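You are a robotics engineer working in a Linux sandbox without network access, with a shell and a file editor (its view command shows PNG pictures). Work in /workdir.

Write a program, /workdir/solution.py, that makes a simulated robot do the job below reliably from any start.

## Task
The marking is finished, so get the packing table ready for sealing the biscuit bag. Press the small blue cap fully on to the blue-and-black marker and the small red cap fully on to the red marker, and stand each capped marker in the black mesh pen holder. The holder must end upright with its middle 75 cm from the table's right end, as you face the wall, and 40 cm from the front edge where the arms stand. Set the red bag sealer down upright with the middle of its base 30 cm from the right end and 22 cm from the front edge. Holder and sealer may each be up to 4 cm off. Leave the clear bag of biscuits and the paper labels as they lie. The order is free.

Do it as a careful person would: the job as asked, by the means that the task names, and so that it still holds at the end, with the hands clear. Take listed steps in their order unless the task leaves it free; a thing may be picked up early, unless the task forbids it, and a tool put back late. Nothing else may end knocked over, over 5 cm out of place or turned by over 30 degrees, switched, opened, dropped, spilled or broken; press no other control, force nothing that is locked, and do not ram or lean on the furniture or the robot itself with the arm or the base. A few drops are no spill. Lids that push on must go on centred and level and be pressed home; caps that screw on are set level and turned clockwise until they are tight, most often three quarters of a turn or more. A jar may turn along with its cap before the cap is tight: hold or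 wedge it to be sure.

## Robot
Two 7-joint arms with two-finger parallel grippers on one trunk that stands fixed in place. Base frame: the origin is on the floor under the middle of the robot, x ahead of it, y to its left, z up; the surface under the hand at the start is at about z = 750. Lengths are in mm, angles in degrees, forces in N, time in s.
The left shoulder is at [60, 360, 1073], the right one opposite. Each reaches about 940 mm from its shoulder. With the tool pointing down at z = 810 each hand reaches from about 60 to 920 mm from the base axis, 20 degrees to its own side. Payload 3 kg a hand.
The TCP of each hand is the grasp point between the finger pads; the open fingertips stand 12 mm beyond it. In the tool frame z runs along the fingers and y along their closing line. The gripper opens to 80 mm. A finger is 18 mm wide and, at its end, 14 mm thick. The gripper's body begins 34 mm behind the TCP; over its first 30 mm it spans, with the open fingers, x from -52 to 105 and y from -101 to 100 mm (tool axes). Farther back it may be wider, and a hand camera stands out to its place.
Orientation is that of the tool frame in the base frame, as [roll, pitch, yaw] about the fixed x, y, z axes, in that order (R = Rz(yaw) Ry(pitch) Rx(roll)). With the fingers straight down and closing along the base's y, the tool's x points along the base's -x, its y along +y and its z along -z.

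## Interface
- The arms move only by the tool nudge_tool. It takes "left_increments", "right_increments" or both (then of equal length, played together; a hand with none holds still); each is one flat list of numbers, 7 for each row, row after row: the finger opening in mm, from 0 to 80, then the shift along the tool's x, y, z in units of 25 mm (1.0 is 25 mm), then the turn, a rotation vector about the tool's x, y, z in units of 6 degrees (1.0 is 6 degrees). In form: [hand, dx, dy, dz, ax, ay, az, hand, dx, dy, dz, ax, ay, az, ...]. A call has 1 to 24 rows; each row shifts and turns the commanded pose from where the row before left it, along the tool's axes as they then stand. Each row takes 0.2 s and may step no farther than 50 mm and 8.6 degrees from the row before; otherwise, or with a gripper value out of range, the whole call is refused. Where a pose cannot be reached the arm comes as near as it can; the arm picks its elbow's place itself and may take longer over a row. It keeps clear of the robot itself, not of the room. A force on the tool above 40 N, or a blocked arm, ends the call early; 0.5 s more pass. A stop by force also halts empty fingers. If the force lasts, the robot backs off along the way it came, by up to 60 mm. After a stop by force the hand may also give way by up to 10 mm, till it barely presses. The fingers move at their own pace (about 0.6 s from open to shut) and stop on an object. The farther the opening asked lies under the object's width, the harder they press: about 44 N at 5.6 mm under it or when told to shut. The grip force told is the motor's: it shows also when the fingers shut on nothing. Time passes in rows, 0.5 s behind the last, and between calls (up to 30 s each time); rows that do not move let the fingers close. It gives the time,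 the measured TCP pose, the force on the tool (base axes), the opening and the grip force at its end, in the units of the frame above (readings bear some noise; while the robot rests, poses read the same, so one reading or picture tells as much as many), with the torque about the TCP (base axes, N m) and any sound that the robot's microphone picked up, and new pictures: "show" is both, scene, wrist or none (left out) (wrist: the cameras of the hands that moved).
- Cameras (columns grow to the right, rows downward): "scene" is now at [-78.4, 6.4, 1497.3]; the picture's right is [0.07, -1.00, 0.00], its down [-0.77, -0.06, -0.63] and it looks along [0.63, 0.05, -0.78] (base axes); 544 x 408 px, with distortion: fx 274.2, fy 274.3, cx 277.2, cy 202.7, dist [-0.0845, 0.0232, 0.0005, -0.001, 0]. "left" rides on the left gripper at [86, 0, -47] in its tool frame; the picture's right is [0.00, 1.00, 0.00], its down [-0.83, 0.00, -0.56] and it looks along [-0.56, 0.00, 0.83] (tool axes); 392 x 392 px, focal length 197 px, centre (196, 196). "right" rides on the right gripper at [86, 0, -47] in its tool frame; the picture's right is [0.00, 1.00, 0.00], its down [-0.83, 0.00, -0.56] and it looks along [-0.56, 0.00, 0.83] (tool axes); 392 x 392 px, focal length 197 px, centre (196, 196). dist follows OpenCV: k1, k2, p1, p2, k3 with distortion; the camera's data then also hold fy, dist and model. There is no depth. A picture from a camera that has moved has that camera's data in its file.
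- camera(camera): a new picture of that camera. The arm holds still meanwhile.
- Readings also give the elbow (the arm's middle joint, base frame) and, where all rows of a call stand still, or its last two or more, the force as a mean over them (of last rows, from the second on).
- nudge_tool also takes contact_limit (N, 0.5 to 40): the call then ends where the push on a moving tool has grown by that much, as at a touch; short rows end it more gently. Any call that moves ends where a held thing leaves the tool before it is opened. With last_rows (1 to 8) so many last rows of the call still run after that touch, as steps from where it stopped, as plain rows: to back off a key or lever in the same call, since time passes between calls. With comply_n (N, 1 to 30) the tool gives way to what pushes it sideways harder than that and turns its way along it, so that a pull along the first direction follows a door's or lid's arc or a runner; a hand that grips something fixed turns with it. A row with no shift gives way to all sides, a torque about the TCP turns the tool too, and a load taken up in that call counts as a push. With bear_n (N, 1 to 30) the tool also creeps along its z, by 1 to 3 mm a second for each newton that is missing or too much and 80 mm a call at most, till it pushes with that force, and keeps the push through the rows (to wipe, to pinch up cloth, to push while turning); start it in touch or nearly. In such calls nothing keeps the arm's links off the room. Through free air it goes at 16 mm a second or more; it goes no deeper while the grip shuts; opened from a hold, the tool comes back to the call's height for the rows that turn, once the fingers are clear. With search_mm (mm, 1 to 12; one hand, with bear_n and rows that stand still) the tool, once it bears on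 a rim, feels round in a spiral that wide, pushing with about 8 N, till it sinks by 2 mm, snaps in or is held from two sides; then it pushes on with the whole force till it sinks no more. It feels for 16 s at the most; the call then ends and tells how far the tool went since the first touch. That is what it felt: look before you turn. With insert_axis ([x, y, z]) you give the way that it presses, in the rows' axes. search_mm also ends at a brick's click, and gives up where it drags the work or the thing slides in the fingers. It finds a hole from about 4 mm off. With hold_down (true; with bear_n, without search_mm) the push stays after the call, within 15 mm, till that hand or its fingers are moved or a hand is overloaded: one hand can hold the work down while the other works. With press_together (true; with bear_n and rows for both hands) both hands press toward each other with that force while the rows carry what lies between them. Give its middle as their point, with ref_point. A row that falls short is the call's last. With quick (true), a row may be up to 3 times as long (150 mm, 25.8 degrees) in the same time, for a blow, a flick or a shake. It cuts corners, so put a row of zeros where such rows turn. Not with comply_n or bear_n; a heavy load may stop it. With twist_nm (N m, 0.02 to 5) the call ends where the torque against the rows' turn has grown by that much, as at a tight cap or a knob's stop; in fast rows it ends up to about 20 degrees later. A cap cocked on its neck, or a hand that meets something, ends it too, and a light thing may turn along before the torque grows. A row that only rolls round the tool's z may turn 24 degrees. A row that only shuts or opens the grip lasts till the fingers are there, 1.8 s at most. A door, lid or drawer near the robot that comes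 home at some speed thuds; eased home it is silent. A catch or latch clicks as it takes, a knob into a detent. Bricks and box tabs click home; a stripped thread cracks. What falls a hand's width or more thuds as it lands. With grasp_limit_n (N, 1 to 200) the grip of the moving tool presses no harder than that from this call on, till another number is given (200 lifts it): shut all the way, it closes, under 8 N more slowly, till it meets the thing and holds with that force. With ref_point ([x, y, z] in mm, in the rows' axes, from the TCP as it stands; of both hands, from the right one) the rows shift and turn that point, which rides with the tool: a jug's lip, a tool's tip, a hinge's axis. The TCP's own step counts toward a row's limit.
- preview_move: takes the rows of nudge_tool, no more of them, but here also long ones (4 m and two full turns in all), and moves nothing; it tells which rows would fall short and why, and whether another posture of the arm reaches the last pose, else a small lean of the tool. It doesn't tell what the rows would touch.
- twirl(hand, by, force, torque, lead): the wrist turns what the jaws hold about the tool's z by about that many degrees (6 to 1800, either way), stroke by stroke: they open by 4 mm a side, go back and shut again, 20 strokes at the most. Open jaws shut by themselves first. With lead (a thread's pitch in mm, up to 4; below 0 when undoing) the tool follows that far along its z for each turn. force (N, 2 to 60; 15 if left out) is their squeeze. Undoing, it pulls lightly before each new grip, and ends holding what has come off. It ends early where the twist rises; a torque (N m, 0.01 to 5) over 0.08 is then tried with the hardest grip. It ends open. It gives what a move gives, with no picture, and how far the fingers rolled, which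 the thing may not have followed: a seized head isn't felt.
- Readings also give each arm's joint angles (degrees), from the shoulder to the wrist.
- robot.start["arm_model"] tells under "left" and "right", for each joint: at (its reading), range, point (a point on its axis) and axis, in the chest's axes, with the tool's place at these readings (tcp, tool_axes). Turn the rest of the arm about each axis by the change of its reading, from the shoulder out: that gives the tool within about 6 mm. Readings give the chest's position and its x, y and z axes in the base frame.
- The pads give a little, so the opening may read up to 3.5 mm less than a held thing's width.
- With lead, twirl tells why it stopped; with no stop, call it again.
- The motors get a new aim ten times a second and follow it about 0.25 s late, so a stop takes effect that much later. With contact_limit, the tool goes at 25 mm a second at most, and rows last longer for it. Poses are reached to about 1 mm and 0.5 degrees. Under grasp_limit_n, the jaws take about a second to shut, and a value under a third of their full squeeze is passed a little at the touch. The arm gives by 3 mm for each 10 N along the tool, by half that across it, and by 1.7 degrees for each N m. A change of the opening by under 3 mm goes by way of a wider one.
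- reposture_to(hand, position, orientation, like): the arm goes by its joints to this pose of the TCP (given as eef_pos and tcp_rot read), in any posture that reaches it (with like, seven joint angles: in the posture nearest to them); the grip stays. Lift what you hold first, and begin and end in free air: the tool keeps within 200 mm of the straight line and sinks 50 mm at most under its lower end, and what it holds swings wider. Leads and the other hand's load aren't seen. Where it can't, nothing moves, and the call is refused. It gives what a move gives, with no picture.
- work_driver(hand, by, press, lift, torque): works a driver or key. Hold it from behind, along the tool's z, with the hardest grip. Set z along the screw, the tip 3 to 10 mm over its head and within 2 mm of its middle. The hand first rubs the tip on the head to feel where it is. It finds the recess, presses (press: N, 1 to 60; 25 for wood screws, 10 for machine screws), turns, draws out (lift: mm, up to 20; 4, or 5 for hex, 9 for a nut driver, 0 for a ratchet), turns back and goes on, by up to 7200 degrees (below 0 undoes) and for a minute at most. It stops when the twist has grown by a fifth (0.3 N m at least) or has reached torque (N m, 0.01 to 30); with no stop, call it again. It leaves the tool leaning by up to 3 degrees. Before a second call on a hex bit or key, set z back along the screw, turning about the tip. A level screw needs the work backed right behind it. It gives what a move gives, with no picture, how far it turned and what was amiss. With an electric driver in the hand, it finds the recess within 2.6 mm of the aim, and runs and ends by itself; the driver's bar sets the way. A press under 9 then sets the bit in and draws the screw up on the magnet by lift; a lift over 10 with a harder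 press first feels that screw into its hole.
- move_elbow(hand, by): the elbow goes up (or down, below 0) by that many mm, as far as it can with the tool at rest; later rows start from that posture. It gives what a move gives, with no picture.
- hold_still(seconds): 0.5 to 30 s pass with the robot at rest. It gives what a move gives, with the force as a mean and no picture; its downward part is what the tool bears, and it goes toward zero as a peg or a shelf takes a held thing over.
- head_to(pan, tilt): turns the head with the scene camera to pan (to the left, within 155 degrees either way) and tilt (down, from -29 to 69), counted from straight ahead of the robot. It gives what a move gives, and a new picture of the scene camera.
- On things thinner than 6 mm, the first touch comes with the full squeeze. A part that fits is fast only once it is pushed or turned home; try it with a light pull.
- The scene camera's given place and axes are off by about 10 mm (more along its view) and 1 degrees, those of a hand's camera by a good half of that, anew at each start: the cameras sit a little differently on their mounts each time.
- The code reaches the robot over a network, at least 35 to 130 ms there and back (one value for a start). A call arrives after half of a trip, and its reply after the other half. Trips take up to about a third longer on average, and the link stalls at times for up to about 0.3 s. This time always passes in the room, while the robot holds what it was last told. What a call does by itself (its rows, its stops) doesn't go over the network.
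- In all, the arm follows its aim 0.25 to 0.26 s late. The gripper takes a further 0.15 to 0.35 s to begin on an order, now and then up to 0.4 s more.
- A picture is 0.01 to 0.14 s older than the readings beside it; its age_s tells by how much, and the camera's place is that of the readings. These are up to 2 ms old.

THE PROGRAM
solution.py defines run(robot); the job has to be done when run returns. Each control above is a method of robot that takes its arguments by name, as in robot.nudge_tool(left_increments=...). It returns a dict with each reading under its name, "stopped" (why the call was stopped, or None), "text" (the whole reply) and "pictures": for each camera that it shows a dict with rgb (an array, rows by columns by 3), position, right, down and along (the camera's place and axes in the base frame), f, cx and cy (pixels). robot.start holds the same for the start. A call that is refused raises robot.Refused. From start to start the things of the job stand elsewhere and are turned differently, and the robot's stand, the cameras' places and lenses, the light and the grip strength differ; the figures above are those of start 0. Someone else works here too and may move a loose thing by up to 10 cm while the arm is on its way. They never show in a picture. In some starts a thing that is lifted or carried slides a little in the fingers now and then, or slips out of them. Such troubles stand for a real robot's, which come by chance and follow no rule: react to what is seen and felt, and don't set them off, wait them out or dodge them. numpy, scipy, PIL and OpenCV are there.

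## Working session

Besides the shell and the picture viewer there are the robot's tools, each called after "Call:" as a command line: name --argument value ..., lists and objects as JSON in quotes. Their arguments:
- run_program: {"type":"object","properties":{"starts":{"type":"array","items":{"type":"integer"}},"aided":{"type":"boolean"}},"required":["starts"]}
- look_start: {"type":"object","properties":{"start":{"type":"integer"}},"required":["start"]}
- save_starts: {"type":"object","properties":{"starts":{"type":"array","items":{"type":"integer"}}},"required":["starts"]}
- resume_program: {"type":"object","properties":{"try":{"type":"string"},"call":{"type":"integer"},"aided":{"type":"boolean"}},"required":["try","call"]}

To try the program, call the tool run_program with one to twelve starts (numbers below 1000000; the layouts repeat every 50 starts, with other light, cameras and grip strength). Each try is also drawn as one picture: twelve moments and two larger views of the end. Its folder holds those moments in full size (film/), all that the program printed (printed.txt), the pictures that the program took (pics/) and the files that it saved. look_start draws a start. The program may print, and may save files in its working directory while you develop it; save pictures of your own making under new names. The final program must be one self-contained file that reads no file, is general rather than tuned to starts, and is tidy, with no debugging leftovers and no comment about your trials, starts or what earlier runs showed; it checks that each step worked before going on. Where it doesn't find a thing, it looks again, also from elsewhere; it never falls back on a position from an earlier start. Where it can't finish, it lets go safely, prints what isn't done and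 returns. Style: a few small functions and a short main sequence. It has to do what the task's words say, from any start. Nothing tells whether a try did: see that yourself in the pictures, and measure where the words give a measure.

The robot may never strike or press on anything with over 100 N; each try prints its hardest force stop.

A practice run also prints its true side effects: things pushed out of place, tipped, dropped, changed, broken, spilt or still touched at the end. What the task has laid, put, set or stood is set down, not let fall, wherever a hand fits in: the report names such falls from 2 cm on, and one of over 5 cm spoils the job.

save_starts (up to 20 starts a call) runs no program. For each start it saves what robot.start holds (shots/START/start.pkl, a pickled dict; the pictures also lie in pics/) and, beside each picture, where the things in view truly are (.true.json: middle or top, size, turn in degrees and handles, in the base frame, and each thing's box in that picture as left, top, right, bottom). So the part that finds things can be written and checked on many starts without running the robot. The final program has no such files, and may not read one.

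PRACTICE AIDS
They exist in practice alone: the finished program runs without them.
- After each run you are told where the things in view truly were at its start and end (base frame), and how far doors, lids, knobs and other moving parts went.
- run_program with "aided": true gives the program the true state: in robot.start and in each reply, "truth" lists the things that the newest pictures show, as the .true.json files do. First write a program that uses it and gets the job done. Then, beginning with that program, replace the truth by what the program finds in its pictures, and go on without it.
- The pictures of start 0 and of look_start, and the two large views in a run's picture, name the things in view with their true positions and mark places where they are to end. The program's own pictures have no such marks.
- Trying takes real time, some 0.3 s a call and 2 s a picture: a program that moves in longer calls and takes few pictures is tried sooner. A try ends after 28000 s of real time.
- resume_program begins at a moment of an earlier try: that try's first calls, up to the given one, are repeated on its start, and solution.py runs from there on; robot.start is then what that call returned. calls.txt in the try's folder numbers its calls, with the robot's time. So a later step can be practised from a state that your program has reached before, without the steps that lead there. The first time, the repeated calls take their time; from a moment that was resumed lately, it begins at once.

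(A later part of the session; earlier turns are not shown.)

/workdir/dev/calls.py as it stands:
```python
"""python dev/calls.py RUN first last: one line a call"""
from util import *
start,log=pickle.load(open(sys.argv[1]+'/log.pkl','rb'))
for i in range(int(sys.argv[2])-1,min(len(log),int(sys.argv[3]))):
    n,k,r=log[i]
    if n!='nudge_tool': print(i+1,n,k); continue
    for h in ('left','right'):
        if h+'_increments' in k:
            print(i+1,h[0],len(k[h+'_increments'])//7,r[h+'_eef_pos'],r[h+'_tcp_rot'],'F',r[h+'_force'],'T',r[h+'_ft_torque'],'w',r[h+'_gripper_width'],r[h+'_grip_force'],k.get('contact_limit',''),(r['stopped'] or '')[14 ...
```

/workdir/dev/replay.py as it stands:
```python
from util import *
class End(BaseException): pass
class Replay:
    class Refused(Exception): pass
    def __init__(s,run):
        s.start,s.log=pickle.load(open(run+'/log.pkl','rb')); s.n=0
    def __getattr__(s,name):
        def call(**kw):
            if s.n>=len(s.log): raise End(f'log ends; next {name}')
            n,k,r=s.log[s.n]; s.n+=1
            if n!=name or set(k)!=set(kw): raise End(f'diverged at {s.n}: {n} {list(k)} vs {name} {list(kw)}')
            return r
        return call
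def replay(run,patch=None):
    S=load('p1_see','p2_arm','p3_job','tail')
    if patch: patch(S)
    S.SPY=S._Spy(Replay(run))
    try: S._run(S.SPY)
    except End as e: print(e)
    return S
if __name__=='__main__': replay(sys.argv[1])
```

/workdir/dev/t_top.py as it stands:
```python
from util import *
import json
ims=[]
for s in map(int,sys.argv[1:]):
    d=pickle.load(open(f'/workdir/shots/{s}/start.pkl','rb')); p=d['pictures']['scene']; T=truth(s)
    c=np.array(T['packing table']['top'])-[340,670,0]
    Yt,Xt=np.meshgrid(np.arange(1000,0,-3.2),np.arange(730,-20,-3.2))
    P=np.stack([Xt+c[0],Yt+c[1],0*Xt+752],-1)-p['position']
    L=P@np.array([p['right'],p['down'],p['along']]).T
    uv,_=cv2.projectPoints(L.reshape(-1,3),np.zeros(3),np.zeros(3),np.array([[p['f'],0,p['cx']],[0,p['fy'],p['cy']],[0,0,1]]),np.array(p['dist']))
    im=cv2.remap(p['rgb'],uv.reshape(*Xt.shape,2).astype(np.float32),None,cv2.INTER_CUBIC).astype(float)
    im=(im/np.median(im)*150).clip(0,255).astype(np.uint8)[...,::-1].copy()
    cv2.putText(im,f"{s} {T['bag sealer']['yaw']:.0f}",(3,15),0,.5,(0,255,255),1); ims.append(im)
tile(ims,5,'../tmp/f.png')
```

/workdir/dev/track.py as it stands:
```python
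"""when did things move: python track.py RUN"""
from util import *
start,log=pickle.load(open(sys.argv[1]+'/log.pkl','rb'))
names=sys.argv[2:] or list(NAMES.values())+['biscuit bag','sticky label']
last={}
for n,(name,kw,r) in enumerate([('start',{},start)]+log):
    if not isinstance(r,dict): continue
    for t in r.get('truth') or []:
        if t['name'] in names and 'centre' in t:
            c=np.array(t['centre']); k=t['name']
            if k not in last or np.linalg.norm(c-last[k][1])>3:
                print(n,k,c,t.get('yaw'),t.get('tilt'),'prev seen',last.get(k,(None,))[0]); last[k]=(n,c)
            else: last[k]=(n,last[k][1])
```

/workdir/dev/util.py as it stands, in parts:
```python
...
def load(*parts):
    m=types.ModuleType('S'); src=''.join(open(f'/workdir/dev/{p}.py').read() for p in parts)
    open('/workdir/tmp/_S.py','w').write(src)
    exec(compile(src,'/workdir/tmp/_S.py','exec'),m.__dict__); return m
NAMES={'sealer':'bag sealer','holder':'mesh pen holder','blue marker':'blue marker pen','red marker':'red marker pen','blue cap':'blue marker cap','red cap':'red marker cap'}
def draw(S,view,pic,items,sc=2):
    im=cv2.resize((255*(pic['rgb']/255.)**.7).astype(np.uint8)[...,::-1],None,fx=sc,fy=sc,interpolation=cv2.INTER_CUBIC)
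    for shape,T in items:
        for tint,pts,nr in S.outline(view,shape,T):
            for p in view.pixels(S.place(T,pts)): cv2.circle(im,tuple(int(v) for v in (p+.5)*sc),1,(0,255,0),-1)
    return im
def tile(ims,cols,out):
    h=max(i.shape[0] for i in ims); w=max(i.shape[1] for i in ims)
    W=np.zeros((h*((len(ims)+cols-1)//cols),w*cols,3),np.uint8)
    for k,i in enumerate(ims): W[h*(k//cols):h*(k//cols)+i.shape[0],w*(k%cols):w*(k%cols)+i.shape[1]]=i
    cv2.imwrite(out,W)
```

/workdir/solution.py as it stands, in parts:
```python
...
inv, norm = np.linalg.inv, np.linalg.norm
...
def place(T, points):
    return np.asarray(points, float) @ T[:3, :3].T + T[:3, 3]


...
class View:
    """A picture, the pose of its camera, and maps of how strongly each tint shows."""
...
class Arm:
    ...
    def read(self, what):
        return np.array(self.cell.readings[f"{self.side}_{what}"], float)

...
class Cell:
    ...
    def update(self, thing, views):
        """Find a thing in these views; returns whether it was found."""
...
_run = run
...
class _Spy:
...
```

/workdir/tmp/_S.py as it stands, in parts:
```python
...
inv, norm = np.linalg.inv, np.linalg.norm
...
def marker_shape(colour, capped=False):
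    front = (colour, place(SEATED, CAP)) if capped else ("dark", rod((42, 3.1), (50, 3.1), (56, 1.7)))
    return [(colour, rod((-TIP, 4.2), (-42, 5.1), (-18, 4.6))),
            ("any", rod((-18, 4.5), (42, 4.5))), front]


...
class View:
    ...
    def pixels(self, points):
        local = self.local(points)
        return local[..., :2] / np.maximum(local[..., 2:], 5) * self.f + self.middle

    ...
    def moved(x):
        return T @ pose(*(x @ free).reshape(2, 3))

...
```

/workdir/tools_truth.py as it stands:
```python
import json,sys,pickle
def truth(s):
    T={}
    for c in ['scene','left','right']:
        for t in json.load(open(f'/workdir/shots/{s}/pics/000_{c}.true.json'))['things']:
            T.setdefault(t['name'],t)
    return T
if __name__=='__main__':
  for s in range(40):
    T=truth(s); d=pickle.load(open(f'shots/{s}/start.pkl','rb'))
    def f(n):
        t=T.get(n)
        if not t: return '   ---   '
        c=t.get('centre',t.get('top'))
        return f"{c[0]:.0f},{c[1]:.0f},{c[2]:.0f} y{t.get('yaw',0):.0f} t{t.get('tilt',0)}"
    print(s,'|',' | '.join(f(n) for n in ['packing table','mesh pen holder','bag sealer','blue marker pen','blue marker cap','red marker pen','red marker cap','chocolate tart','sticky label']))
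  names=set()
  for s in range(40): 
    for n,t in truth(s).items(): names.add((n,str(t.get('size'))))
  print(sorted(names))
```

View /workdir/tmp/f1.png

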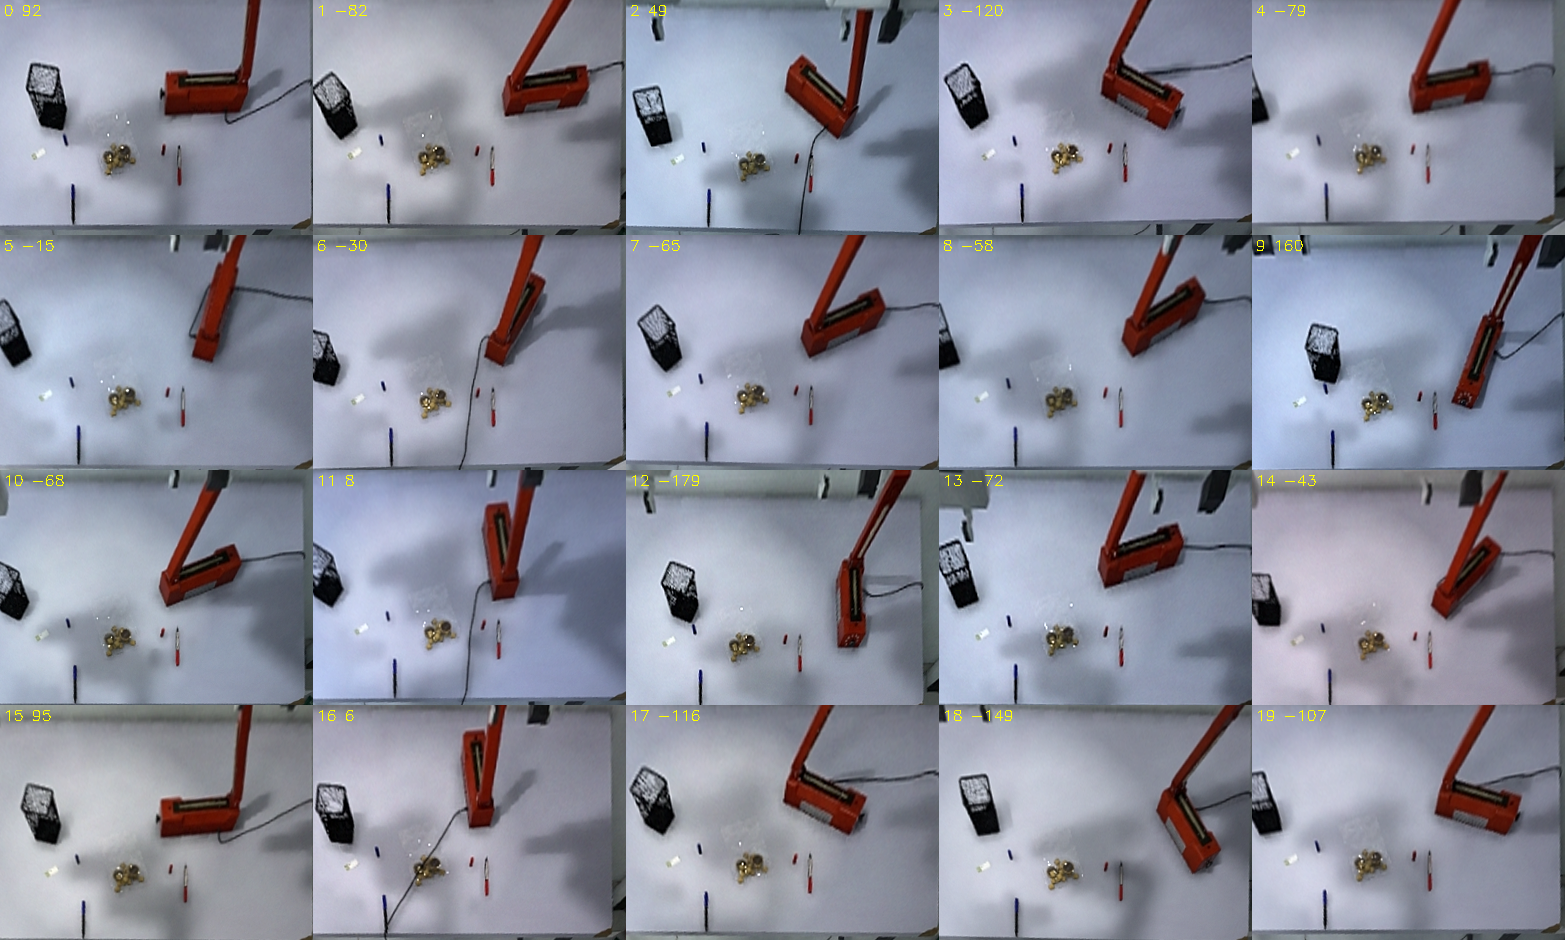

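View /workdir/tmp/f.png

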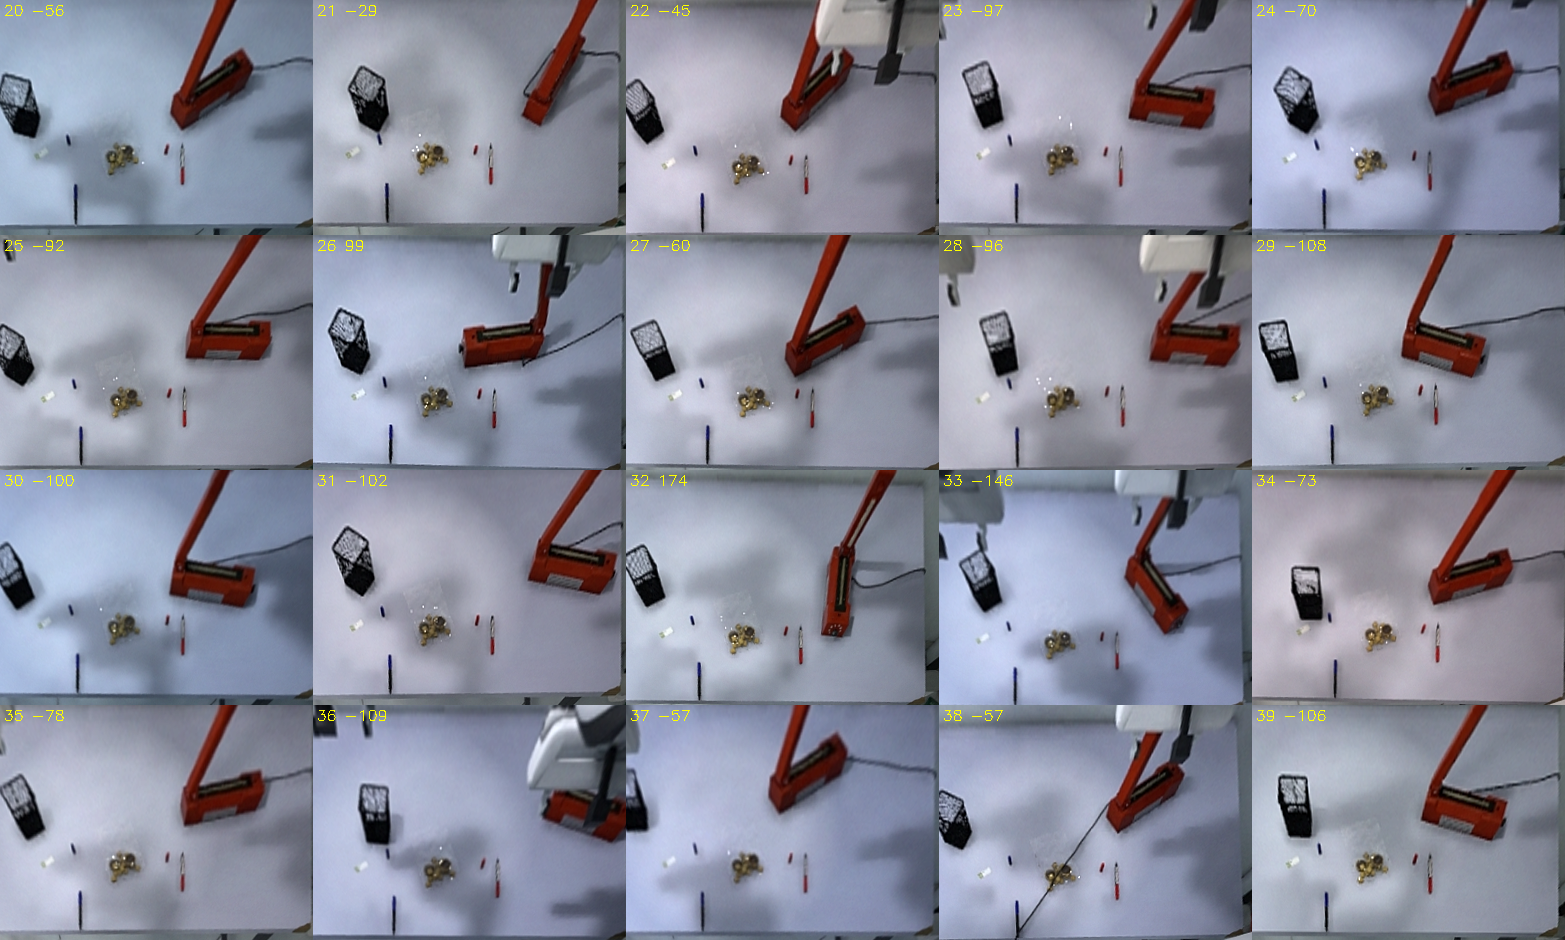

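```bash
cd /workdir/dev; python calls.py ../runs/018_start14 135 170 | grep -v camera; python track.py ../runs/018_start14 'bag sealer' 'sealer arm'; grep -n "" ../runs/018_start16/calls.txt | sed -n '178,204p' | cut -c1-150
```

```text
135 r 1 [715.5, -283.0, 1015.4] [179.9, 0.2, 136.4] F [-0.4, 0.1, -0.3] T [-0.07, 0.0, 0.05] w 72.1 0.0  
136 r 1 [714.6, -283.1, 1017.5] [-179.7, -0.2, 136.4] F [1.2, -0.3, -0.3] T [-0.02, 0.0, 0.0] w 72.1 0.1  
137 r 1 [714.7, -282.7, 1016.2] [179.5, -0.2, 136.4] F [0.7, 1.2, 0.1] T [0.0, 0.01, 0.0] w 72.1 0.2  
138 r 5 [714.8, -282.6, 1016.2] [179.6, -0.2, 136.4] F [0.1, 0.3, 1.0] T [0.0, 0.0, -0.02] w 36.7 33.2  
139 r 3 [716.2, -282.7, 1038.6] [179.5, 0.2, 136.4] F [1.3, -3.1, 10.8] T [0.04, 0.38, 0.06] w 36.1 25.6  
140 r 7 [547.7, -291.7, 1038.9] [178.3, -0.3, 135.7] F [4.8, -1.6, 7.9] T [0.63, -0.48, -0.27] w 37.7 32.6  
141 r 24 [546.7, -293.5, 1039.3] [178.4, -0.5, 135.4] F [3.3, -1.3, -4.8] T [-0.04, 0.08, -0.13] w 36.9 33.3 6  3 (right hand): the force on the tool changed
142 r 5 [547.0, -292.6, 1038.7] [178.4, -0.5, 135.5] F [1.2, 1.1, 0.4] T [-0.01, -0.02, 0.01] w 67.5 0.8  
143 r 4 [546.4, -293.3, 1108.6] [178.4, -0.4, 135.4] F [-0.9, 0.4, 0.4] T [-0.05, 0.0, 0.0] w 67.0 0.0  
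145 r 11 [470.1, -429.7, 1110.1] [179.7, -29.7, -179.5] F [0.2, 0.3, 0.9] T [-0.05, -0.03, 0.01] w 80.1 0.0  
147 r 7 [618.8, -271.5, 1127.9] [-179.8, -12.4, 179.9] F [0.5, 0.8, -0.5] T [-0.01, -0.02, -0.01] w 80.1 0.1  
149 l 9 [598.9, 101.2, 1109.3] [180.0, -12.0, 160.2] F [0.0, 0.6, 0.1] T [0.0, 0.0, 0.02] w 79.8 0.1  
151 l 7 [470.9, 287.5, 1098.8] [-180.0, -21.9, 179.5] F [0.1, -0.7, 0.0] T [0.03, 0.05, 0.01] w 79.8 0.0  
153 l 10 [519.3, 401.3, 1101.1] [-179.9, -0.3, 135.1] F [-0.1, 0.1, 0.4] T [0.03, 0.03, -0.01] w 79.8 0.0  
154 r 10 [586.2, -264.8, 1086.8] [179.8, 0.0, 132.0] F [-0.1, 0.1, 0.5] T [0.03, 0.01, 0.0] w 72.0 0.0  
156 r 2 [584.8, -267.8, 1043.5] [179.8, 0.0, 132.5] F [-0.8, 0.1, -0.1] T [0.01, -0.02, -0.02] w 72.0 0.0  
157 r 1 [585.7, -264.8, 1044.8] [-179.8, 0.4, 132.5] F [0.0, 0.3, -0.6] T [0.01, 0.0, 0.02] w 72.0 0.1  
158 r 1 [586.1, -266.4, 1044.4] [-179.8, -0.3, 132.5] F [-0.3, 0.2, -0.5] T [-0.02, -0.02, -0.01] w 72.0 0.1  
159 r 1 [584.5, -265.2, 1043.7] [179.8, 0.0, 132.0] F [0.5, -0.2, -0.1] T [0.01, 0.01, -0.03] w 72.0 0.0  
160 r 10 [585.2, -266.1, 1017.2] [179.9, -0.1, 132.5] F [0.5, 0.4, 0.2] T [-0.02, 0.01, 0.01] w 72.0 0.1 3 
161 r 1 [585.1, -266.0, 1017.4] [179.9, 0.0, 132.5] F [0.1, 0.3, 0.6] T [-0.01, -0.01, 0.02] w 72.0 0.0  
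162 r 1 [585.2, -265.9, 1016.2] [-179.8, 0.3, 132.1] F [-0.8, 0.9, 0.1] T [-0.05, -0.01, 0.01] w 72.0 0.1  
163 r 5 [585.2, -266.1, 1016.0] [-179.9, 0.2, 132.2] F [0.6, -0.9, 0.3] T [-0.03, 0.01, -0.03] w 36.8 32.6  
164 r 3 [585.7, -266.6, 1033.1] [180.0, -0.1, 132.2] F [0.3, -0.3, -9.7] T [0.14, 0.1, -0.02] w 36.8 32.6  
165 r 2 [545.7, -292.1, 1031.9] [-179.4, 0.3, 132.1] F [0.4, -1.7, -8.9] T [0.14, 0.19, -0.02] w 36.8 33.2  
166 r 22 [548.8, -289.4, 1015.8] [-179.8, 0.3, 132.1] F [-0.5, -0.3, -8.9] T [0.17, 0.14, -0.04] w 36.8 33.0 6  17 (right hand): the force on the tool change
167 r 5 [549.1, -289.0, 1015.7] [179.9, 0.5, 132.1] F [-0.2, -0.6, -0.5] T [-0.05, -0.05, 0.04] w 66.9 0.1  
168 r 4 [547.8, -291.1, 1086.0] [179.9, 0.5, 132.1] F [0.7, -0.8, -0.3] T [-0.01, 0.03, 0.0] w 66.9 0.0  
170 r 11 [471.0, -426.9, 1110.0] [179.9, -29.8, -179.7] F [0.0, -0.8, 0.9] T [-0.02, -0.01, 0.01] w 79.9 0.0  
0 bag sealer [ 743. -309.  789.] -43.0 0 prev seen None
0 sealer arm [ 692. -261.  919.] None None prev seen None
139 sealer arm [ 689. -259.  920.] None None prev seen 138
140 bag sealer [ 624. -297.  804.] -48.0 14 prev seen 139
140 sealer arm [ 547. -256.  924.] None None prev seen 139
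141 bag sealer [ 607. -300.  799.] -47.0 10 prev seen 140
141 sealer arm [ 539. -259.  924.] None None prev seen 140
142 bag sealer [ 610. -301.  792.] -47.0 6 prev seen 141
142 sealer arm [ 552. -258.  922.] None None prev seen 141
143 bag sealer [ 613. -297.  791.] -48.0 1 prev seen 142
143 sealer arm [ 564. -243.  920.] None None prev seen 142
164 bag sealer [ 613. -296.  808.] -48.0 1 prev seen 163
164 sealer arm [ 564. -243.  938.] None None prev seen 163
165 bag sealer [ 572. -324.  807.] -48.0 1 prev seen 164
165 sealer arm [ 524. -270.  936.] None None prev seen 164
166 bag sealer [ 576. -320.  791.] -48.0 1 prev seen 165
166 sealer arm [ 527. -266.  920.] None None prev seen 165
167 sealer arm [ 533. -273.  918.] None None prev seen 166
178:178 247.3 s nudge_tool
179:179 249.8 s nudge_tool
180:180 250.6 s nudge_tool
181:181 252.6 s nudge_tool
182:182 254.6 s nudge_tool
183:183 254.6 s camera
184:184 256.8 s nudge_tool
185:185 256.8 s camera
186:186 260.0 s nudge_tool
187:187 260.0 s camera
188:188 262.9 s nudge_tool
189:189 262.9 s camera
190:190 265.4 s nudge_tool
191:191 265.5 s camera
192:192 267.5 s nudge_tool
193:193 267.6 s camera
194:194 273.9 s nudge_tool
195:195 276.7 s nudge_tool
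196:196 276.7 s camera
197:197 277.7 s nudge_tool
198:198 280.3 s nudge_tool
199:199 282.5 s nudge_tool
200:200 283.8 s nudge_tool
201:201 283.8 s camera
202:202 286.5 s nudge_tool
203:203 286.5 s camera
204:204 290.0 s nudge_tool
```

```bash
cd /workdir/dev; cat > t_pics.py <<'EOF'
"""python t_pics.py RUN cols scale n1 n2 ... : pictures of camera calls (log numbering)"""
from util import *
start,log=pickle.load(open(sys.argv[1]+'/log.pkl','rb')); ims=[]; sc=float(sys.argv[3])
for n in sys.argv[4:]:
    p=list(log[int(n)-1][2]['pictures'].values())[0]; im=p['rgb'].astype(float); im=(im/np.median(im)*140).clip(0,255).astype(np.uint8)
    im=cv2.resize(im[...,::-1],None,fx=sc,fy=sc,interpolation=cv2.INTER_CUBIC); cv2.putText(im,n,(3,15),0,.5,(0,255,255),1); ims.append(im)
tile(ims,int(sys.argv[2]),'/workdir/tmp/f.png')
EOF
python t_pics.py ../runs/018_start14 3 1.3 144 146 155; ls ../runs/018_start14/pics | sed -n '60,200p' | grep png | tr '\n' ' '
```

```text
088_left.png 091_left.png 093_left.png 100_left.png 101_left.png 103_left.png 106_left.png 108_left.png 110_left.png 114_left.png 117_right.png 128_right.png 130_right.png 133_left.png 144_left.png 146_right.png 148_left.png 151_right.png 153_left.png 154_left.png 156_left.png 157_left.png 158_right.png 160_left.png 162_left.png 164_left.png 166_left.png 169_left.png 171_left.png 173_left.png 175_left.png 177_left.png 179_left.png 182_left.png 184_left.png 186_left.png 193_left.png 194_left.png 196_left.png 198_left.png 201_left.png 204_left.png 207_right.png 217_right.png 219_right.png 222_right.png 225_right.png 227_right.png 229_right.png 232_left.png 234_left.png 237_right.png 248_right.png 250_right.png 253_right.png 256_right.png 258_right.png 260_right.png 262_left.png 264_left.png 
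```

View /workdir/tmp/f.png

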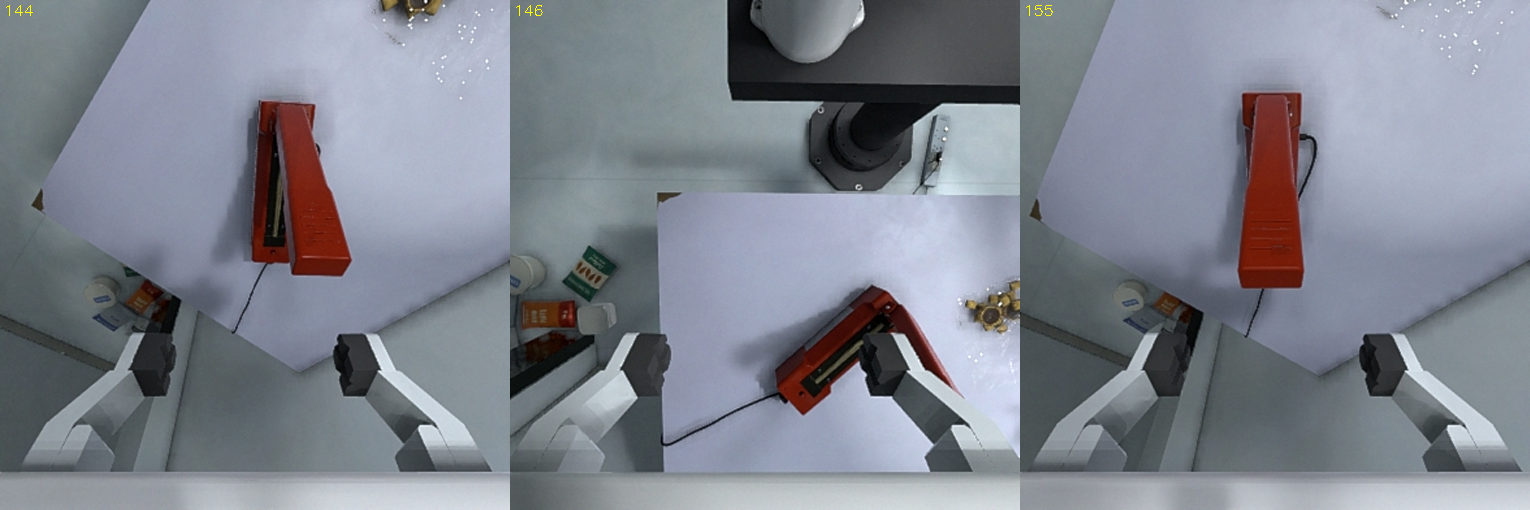

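```bash
cd /workdir/dev; cat > moved.py <<'EOF'
"""things that changed place between two sightings with no hand near: python moved.py 'glob'"""
from util import *
for run in sorted(glob.glob(sys.argv[1])):
    try: start,log=pickle.load(open(run+'/log.pkl','rb'))
    except Exception: continue
    last={}; near={}; out=[]
    for n,(name,kw,r) in enumerate([('start',{},start)]+log):
        if not isinstance(r,dict): continue
        if 'left_eef_pos' in r:
            for k,(m,c) in last.items():
                for h in ('left','right'):
                    p=np.array(r[h+'_eef_pos'])
                    if np.linalg.norm(p[:2]-c[:2])<70 and p[2]-c[2]<(245 if 'sealer' in k else 85 if 'pen' in k and c[2]>770 else 25): near[k]=n
        for t in r.get('truth') or []:
            k=t['name']
            if k in list(NAMES.values())+['biscuit bag','sticky label'] and 'centre' in t:
                c=np.array(t['centre'])
                if k in last and np.linalg.norm(c-last[k][1])>8 and k not in near: out.append(f"{k} {last[k][0]}->{n} {c-last[k][1]}")
                last[k]=(n,c)
    print(run[-11:],out)
EOF
python moved.py '../runs/01[4-8]*'
```

```text
/014_start0 []
/015_start1 []
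/015_start2 []
/015_start3 []
/015_start4 []
/015_start5 ['bag sealer 95->96 [13. 38. 16.]']
/015_start6 []
/015_start7 []
/015_start8 []
/017_start2 []
/017_start3 []
/017_start5 []
/017_start8 []
018_start10 []
018_start11 []
018_start12 []
018_start13 []
018_start14 []
018_start16 ['biscuit bag 157->158 [-38. -62.   0.]']
018_start18 []
/018_start9 []
```

```bash
cd /workdir/dev; cat > c_hold.py <<'EOF'
"""collect find_hold inputs from logged runs: python c_hold.py 'glob' out.pkl"""
from replay import *
def own(run):
    m=types.ModuleType('S'); exec(compile(open(run+'/solution.py').read(),run+'/solution.py','exec'),m.__dict__); return m
def collect(run):
    S=own(run); out=[]; fh=S.find_hold; V0=S.View.__init__
    def init(s,picture,camera): V0(s,picture,camera); s.pic={k:picture[k] for k in ('rgb','f','cx','cy')}
    S.View.__init__=init
    def find_hold(shape,views,hold,*a):
        out.append(dict(run=run[-11:],n=len(S.SPY.log),views=[(v.pic,v.camera,v.clear.astype(np.uint8)) for v in views],hold=hold)); r=fh(shape,views,hold,*a); find_hold.dbg=(); return r
    def dbg(tag,arm,*a):
        if tag=='hold':
            t=S.SPY.truth.get(NAMES[arm.load.name])
            out[-1].update(name=arm.load.name,capped=arm.load.capped,true=S.place(S.inv(arm.pose),t['centre']),got=arm.hold,tool=arm.pose,t=t)
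    S.find_hold=find_hold; S.DBG=dbg; S.print=lambda *a:None
    S.SPY=S._Spy(Replay(run))
    try: S._run(S.SPY)
    except End as e: print(e)
    return out
if __name__=='__main__':
    D=[d for run in sorted(glob.glob(sys.argv[1])) for d in collect(run)]
    pickle.dump(D,open(sys.argv[2],'wb')); print(len(D))
EOF
export OMP_NUM_THREADS=1 OPENBLAS_NUM_THREADS=1; python c_hold.py '../runs/017*' ../tmp/h17.pkl & python c_hold.py '../runs/018*' ../tmp/h18.pkl; wait
```

```text
24
51
```

```bash
cd /workdir/dev; cat > t_h2.py <<'EOF'
from util import *
S=load('p1_see'); D=[d for f in sorted(glob.glob('../tmp/h[0-9][0-9].pkl')) for d in pickle.load(open(f,'rb'))]
for d in D:
    d['V']=[]
    for pic,cam,clear in d['views']:
        v=S.View(pic,cam); v.clear=clear.astype(np.float32); v.pic=pic; d['V'].append(v)
    c=d['name'].split()[0]; d['kind']='cap' if 'cap' in d['name'] else 'hang' if d['capped'] else 'marker'
    d['shape']=[(c,S.CAP)] if d['kind']=='cap' else S.marker_shape(c,d['capped'])
def show(ds,key='got',sc=3,w=(130,150),cols=8):
    ims=[]
    for d in ds:
        for v in d['V']:
            im=draw(S,v,v.pic,[(d['shape'],d[key])],sc); p=(v.pixels(d[key][:3,3])*sc).astype(int).clip(w,[392*sc-w[0],392*sc-w[1]])
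            im=im[p[1]-w[1]:p[1]+w[1],p[0]-w[0]:p[0]+w[0]].copy(); cv2.putText(im,d['run'][-4:]+' '+str(d['n']),(3,15),0,.5,(0,255,255),1); ims.append(im)
    tile(ims,cols,'../tmp/f.png')
if __name__=='__main__':
    for d in D:
        if d['kind']=='cap': print(d['run'],d['n'],d['name'],'true',d['true'],'prior',d['hold'][:3,3],'got',d['got'][:3,3],d['t']['tilt'])
    show([d for d in D if d['kind']=='cap'][8:24],w=(90,110),sc=5)
EOF
python t_h2.py
```

```text
/017_start2 49 blue cap true [ 0.8 -0.2  8.5] prior [ 0.1 -0.   8.8] got [2.4 0.  7.7] 45
/017_start2 117 red cap true [0.4 0.1 8.4] prior [ 0.2 -0.   8.2] got [1.7 0.  8. ] 45
/017_start3 50 blue cap true [-0.2 -0.1  8.3] prior [ 0.1 -0.   8.8] got [1.2 0.  6.9] 45
/017_start3 97 red cap true [-0.1 -0.   8.4] prior [-0.5  0.   8.2] got [0.9 0.  6.8] 44
/017_start5 47 blue cap true [1.9 0.7 8. ] prior [-0.  -0.   8.1] got [4.3 0.  6. ] 45
/017_start5 89 red cap true [ 0.8 -0.1  8.2] prior [-0.3 -0.   8.7] got [1.8 0.  6.6] 45
/017_start8 48 blue cap true [ 0.  -0.4  7.7] prior [-0.6  0.   8.7] got [-1.6  0.   8.3] 45
/017_start8 90 red cap true [ 0.3 -0.5  8.9] prior [-0.7 -0.   8.7] got [-0.8  0.   8.4] 45
018_start10 50 blue cap true [ 0.8 -0.4  9.2] prior [-0.1 -0.   8.9] got [-1.   0.   8.4] 45
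018_start10 100 red cap true [0.8 0.2 8.7] prior [-0.3 -0.   8.3] got [-1.   0.   8.4] 45
018_start11 50 blue cap true [0.1 0.4 8.9] prior [-0.4 -0.   9. ] got [-0.1  0.   8.1] 45
018_start11 94 red cap true [ 0.1 -0.5  7.6] prior [0.1 0.  7.8] got [-0.2  0.   7.1] 45
018_start12 52 blue cap true [ 0.4 -0.2  8.4] prior [0.2 0.  7.8] got [1. 0. 6.] 45
018_start12 102 red cap true [-0.1 -0.   8.4] prior [0.2 0.  8.4] got [1.3 0.  6.5] 44
018_start13 52 blue cap true [ 1.1 -0.5  7.7] prior [ 0.1 -0.   8.2] got [-0.1  0.   7.5] 45
018_start13 102 red cap true [ 1.5 -0.   8. ] prior [ 0.2 -0.   7.8] got [4.  0.  7.6] 45
018_start13 127 red cap true [0.8 0.  8.9] prior [4.  0.  7.6] got [0.5 0.  8.1] 48
018_start14 52 blue cap true [ 0.3 -0.2  7.4] prior [-0.6 -0.   8.2] got [-0.9  0.   7.7] 45
018_start14 103 red cap true [ 1.3 -0.2  8.7] prior [ 0.2 -0.   8.8] got [0.4 0.  8.6] 45
018_start16 70 blue cap true [ 1.6 -0.3  8.5] prior [-0.3  0.   8.6] got [0.4 0.  8.6] 45
018_start16 115 red cap true [0.5 0.6 8.5] prior [-0.3  0.   8.8] got [0.3 0.  8.5] 45
018_start18 47 blue cap true [ 0.1 -0.4  8.9] prior [-0.  -0.   8.8] got [0.2 0.  7.5] 45
018_start18 91 red cap true [-1.   0.1 11. ] prior [-0.3 -0.   8.4] got [-0.2  0.  10. ] 45
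/018_start9 50 blue cap true [ 0.6 -0.2  8.5] prior [-0.7  0.   9. ] got [0.1 0.  7. ] 45
/018_start9 96 red cap true [ 1.  -0.4  8.6] prior [-0.2  0.   8.5] got [0.7 0.  7.2] 45
```

View /workdir/tmp/f.png

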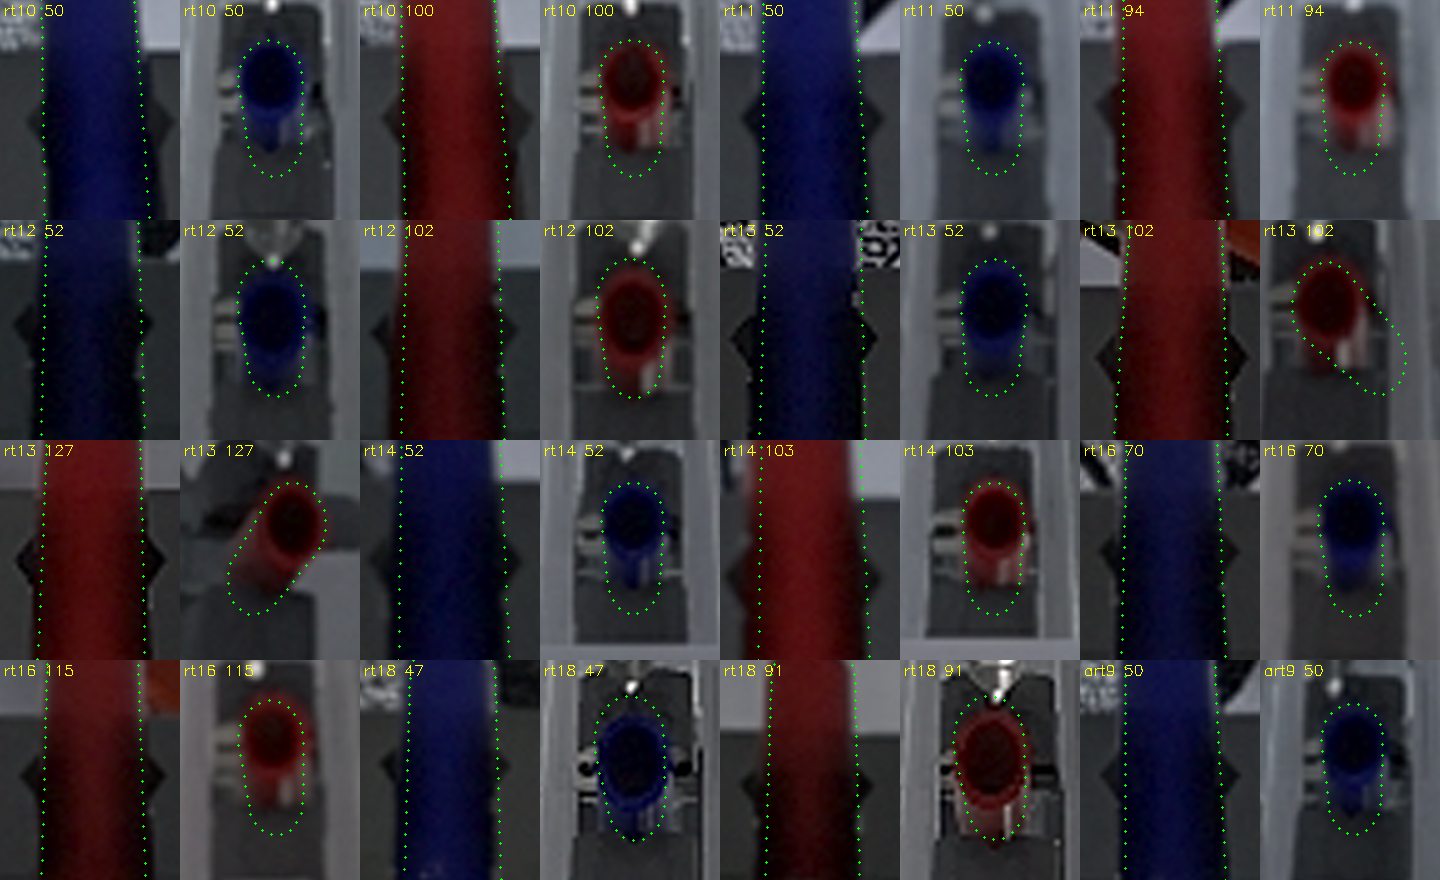

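```bash
cd /workdir/dev; cat > x1.py <<'EOF'
from t_h2 import *
H=[d for d in D if d['kind']=='hang']
show(H[9:25],key='hold',w=(90,230),sc=2)
for d in H:
    print(d['run'],d['n'],d['name'],'true',d['true'],'prior',d['hold'][:3,3],'axis',d['hold'][:3,2]*57, 'cap',S.place(d['hold'],(0,0,56)))
EOF
python x1.py
```

```text
/017_start2 62 blue marker true [ 1.6 -0.2 64.6] prior [-1.  -0.  64.2] axis [  3.1   0.  -56.9] cap [2.  0.  8.2]
/017_start2 130 red marker true [ 0.7 -0.3 64.4] prior [-1.8 -0.  62.7] axis [  3.2   0.  -56.9] cap [1.4 0.  6.8]
/017_start3 62 blue marker true [ 0.1  0.2 64.7] prior [ 0.3 -0.  62.7] axis [  0.3   0.  -57. ] cap [0.7 0.  6.7]
/017_start3 108 red marker true [ 0.6  0.2 64.6] prior [ 0.4 -0.  63. ] axis [ -0.5   0.  -57. ] cap [-0.1  0.   7. ]
/017_start5 56 blue marker true [ 0.9 -0.5 63.8] prior [-2.4 -0.  60.8] axis [  5.8   0.  -56.7] cap [3.3 0.  5.1]
/017_start5 102 red marker true [-1.1  0.  64.5] prior [-3.4 -0.  63.4] axis [  5.3   0.  -56.8] cap [1.8 0.  7.6]
/017_start8 58 blue marker true [ 0.4  0.7 63.9] prior [ 1.4 -0.  62.6] axis [ -1.8   0.  -57. ] cap [-0.4  0.   6.6]
/017_start8 101 red marker true [ 0.3  0.5 65.4] prior [ 0.1 -0.  62.4] axis [ -0.1   0.  -57. ] cap [-0.   0.   6.4]
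018_start10 67 blue marker true [ 0.9  0.6 65.2] prior [ 0.3 -0.  63. ] axis [ -0.   0. -57.] cap [0.3 0.  7. ]
018_start10 110 red marker true [ 0.3 -0.7 64. ] prior [ 1.  -0.  62.7] axis [ -0.8   0.  -57. ] cap [0.2 0.  6.7]
018_start11 62 blue marker true [ 1.1 -0.9 66.4] prior [-0.1 -0.  62.4] axis [  0.5   0.  -57. ] cap [0.4 0.  6.4]
018_start11 106 red marker true [ 0.8  0.8 63.6] prior [ 0.7 -0.  61.2] axis [ -0.4   0.  -57. ] cap [0.3 0.  5.2]
018_start11 108 red marker true [ 0.7  0.1 63.9] prior [ 1.   0.  62.4] axis [  0.8   0.  -57. ] cap [1.8 0.  6.5]
018_start12 64 blue marker true [ 0.6  0.3 63.9] prior [-0.3 -0.  60.3] axis [  1.2   0.  -57. ] cap [0.9 0.  4.3]
018_start12 115 red marker true [ 0.8 -0.  64.6] prior [-0.3 -0.  62.9] axis [  0.7   0.  -57. ] cap [0.4 0.  6.9]
018_start13 65 blue marker true [ 1.8 -0.4 65.1] prior [ 2.5 -0.  62.6] axis [ -2.2   0.  -57. ] cap [0.3 0.  6.6]
018_start13 137 red marker true [-2.8 -0.3 64.7] prior [-2.5 -0.  61. ] axis [  3.6   0.  -56.9] cap [1.  0.  5.1]
018_start14 65 blue marker true [-0.3  0.2 64.4] prior [-0.5 -0.  61.6] axis [  0.8   0.  -57. ] cap [0.2 0.  5.6]
018_start14 122 red marker true [ 3.  -0.1 65.2] prior [ 1.9 -0.  62.4] axis [ -0.3   0.  -57. ] cap [1.7 0.  6.4]
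018_start16 82 blue marker true [ 1.  -0.2 65.1] prior [ 0.3 -0.  61.3] axis [  1.1   0.  -57. ] cap [1.4 0.  5.3]
018_start16 128 red marker true [ 1.2  0.2 64.9] prior [ 0.3 -0.  61.7] axis [  1.   0. -57.] cap [1.3 0.  5.7]
018_start18 59 blue marker true [ 0.6  0.1 65.1] prior [-0.9 -0.  62.7] axis [  0.9   0.  -57. ] cap [0.  0.  6.7]
018_start18 104 red marker true [-1.5  0.  67.4] prior [-2.  -0.  66.6] axis [  1.3   0.  -57. ] cap [-0.7  0.  10.6]
/018_start9 62 blue marker true [ 0.1 -0.1 65.2] prior [ 0.  -0.  60.9] axis [  0.5   0.  -57. ] cap [0.5 0.  4.9]
/018_start9 107 red marker true [-0.4  0.1 64.1] prior [-1.2  0.  60.4] axis [  0.8   0.  -57. ] cap [-0.4  0.   4.4]
```

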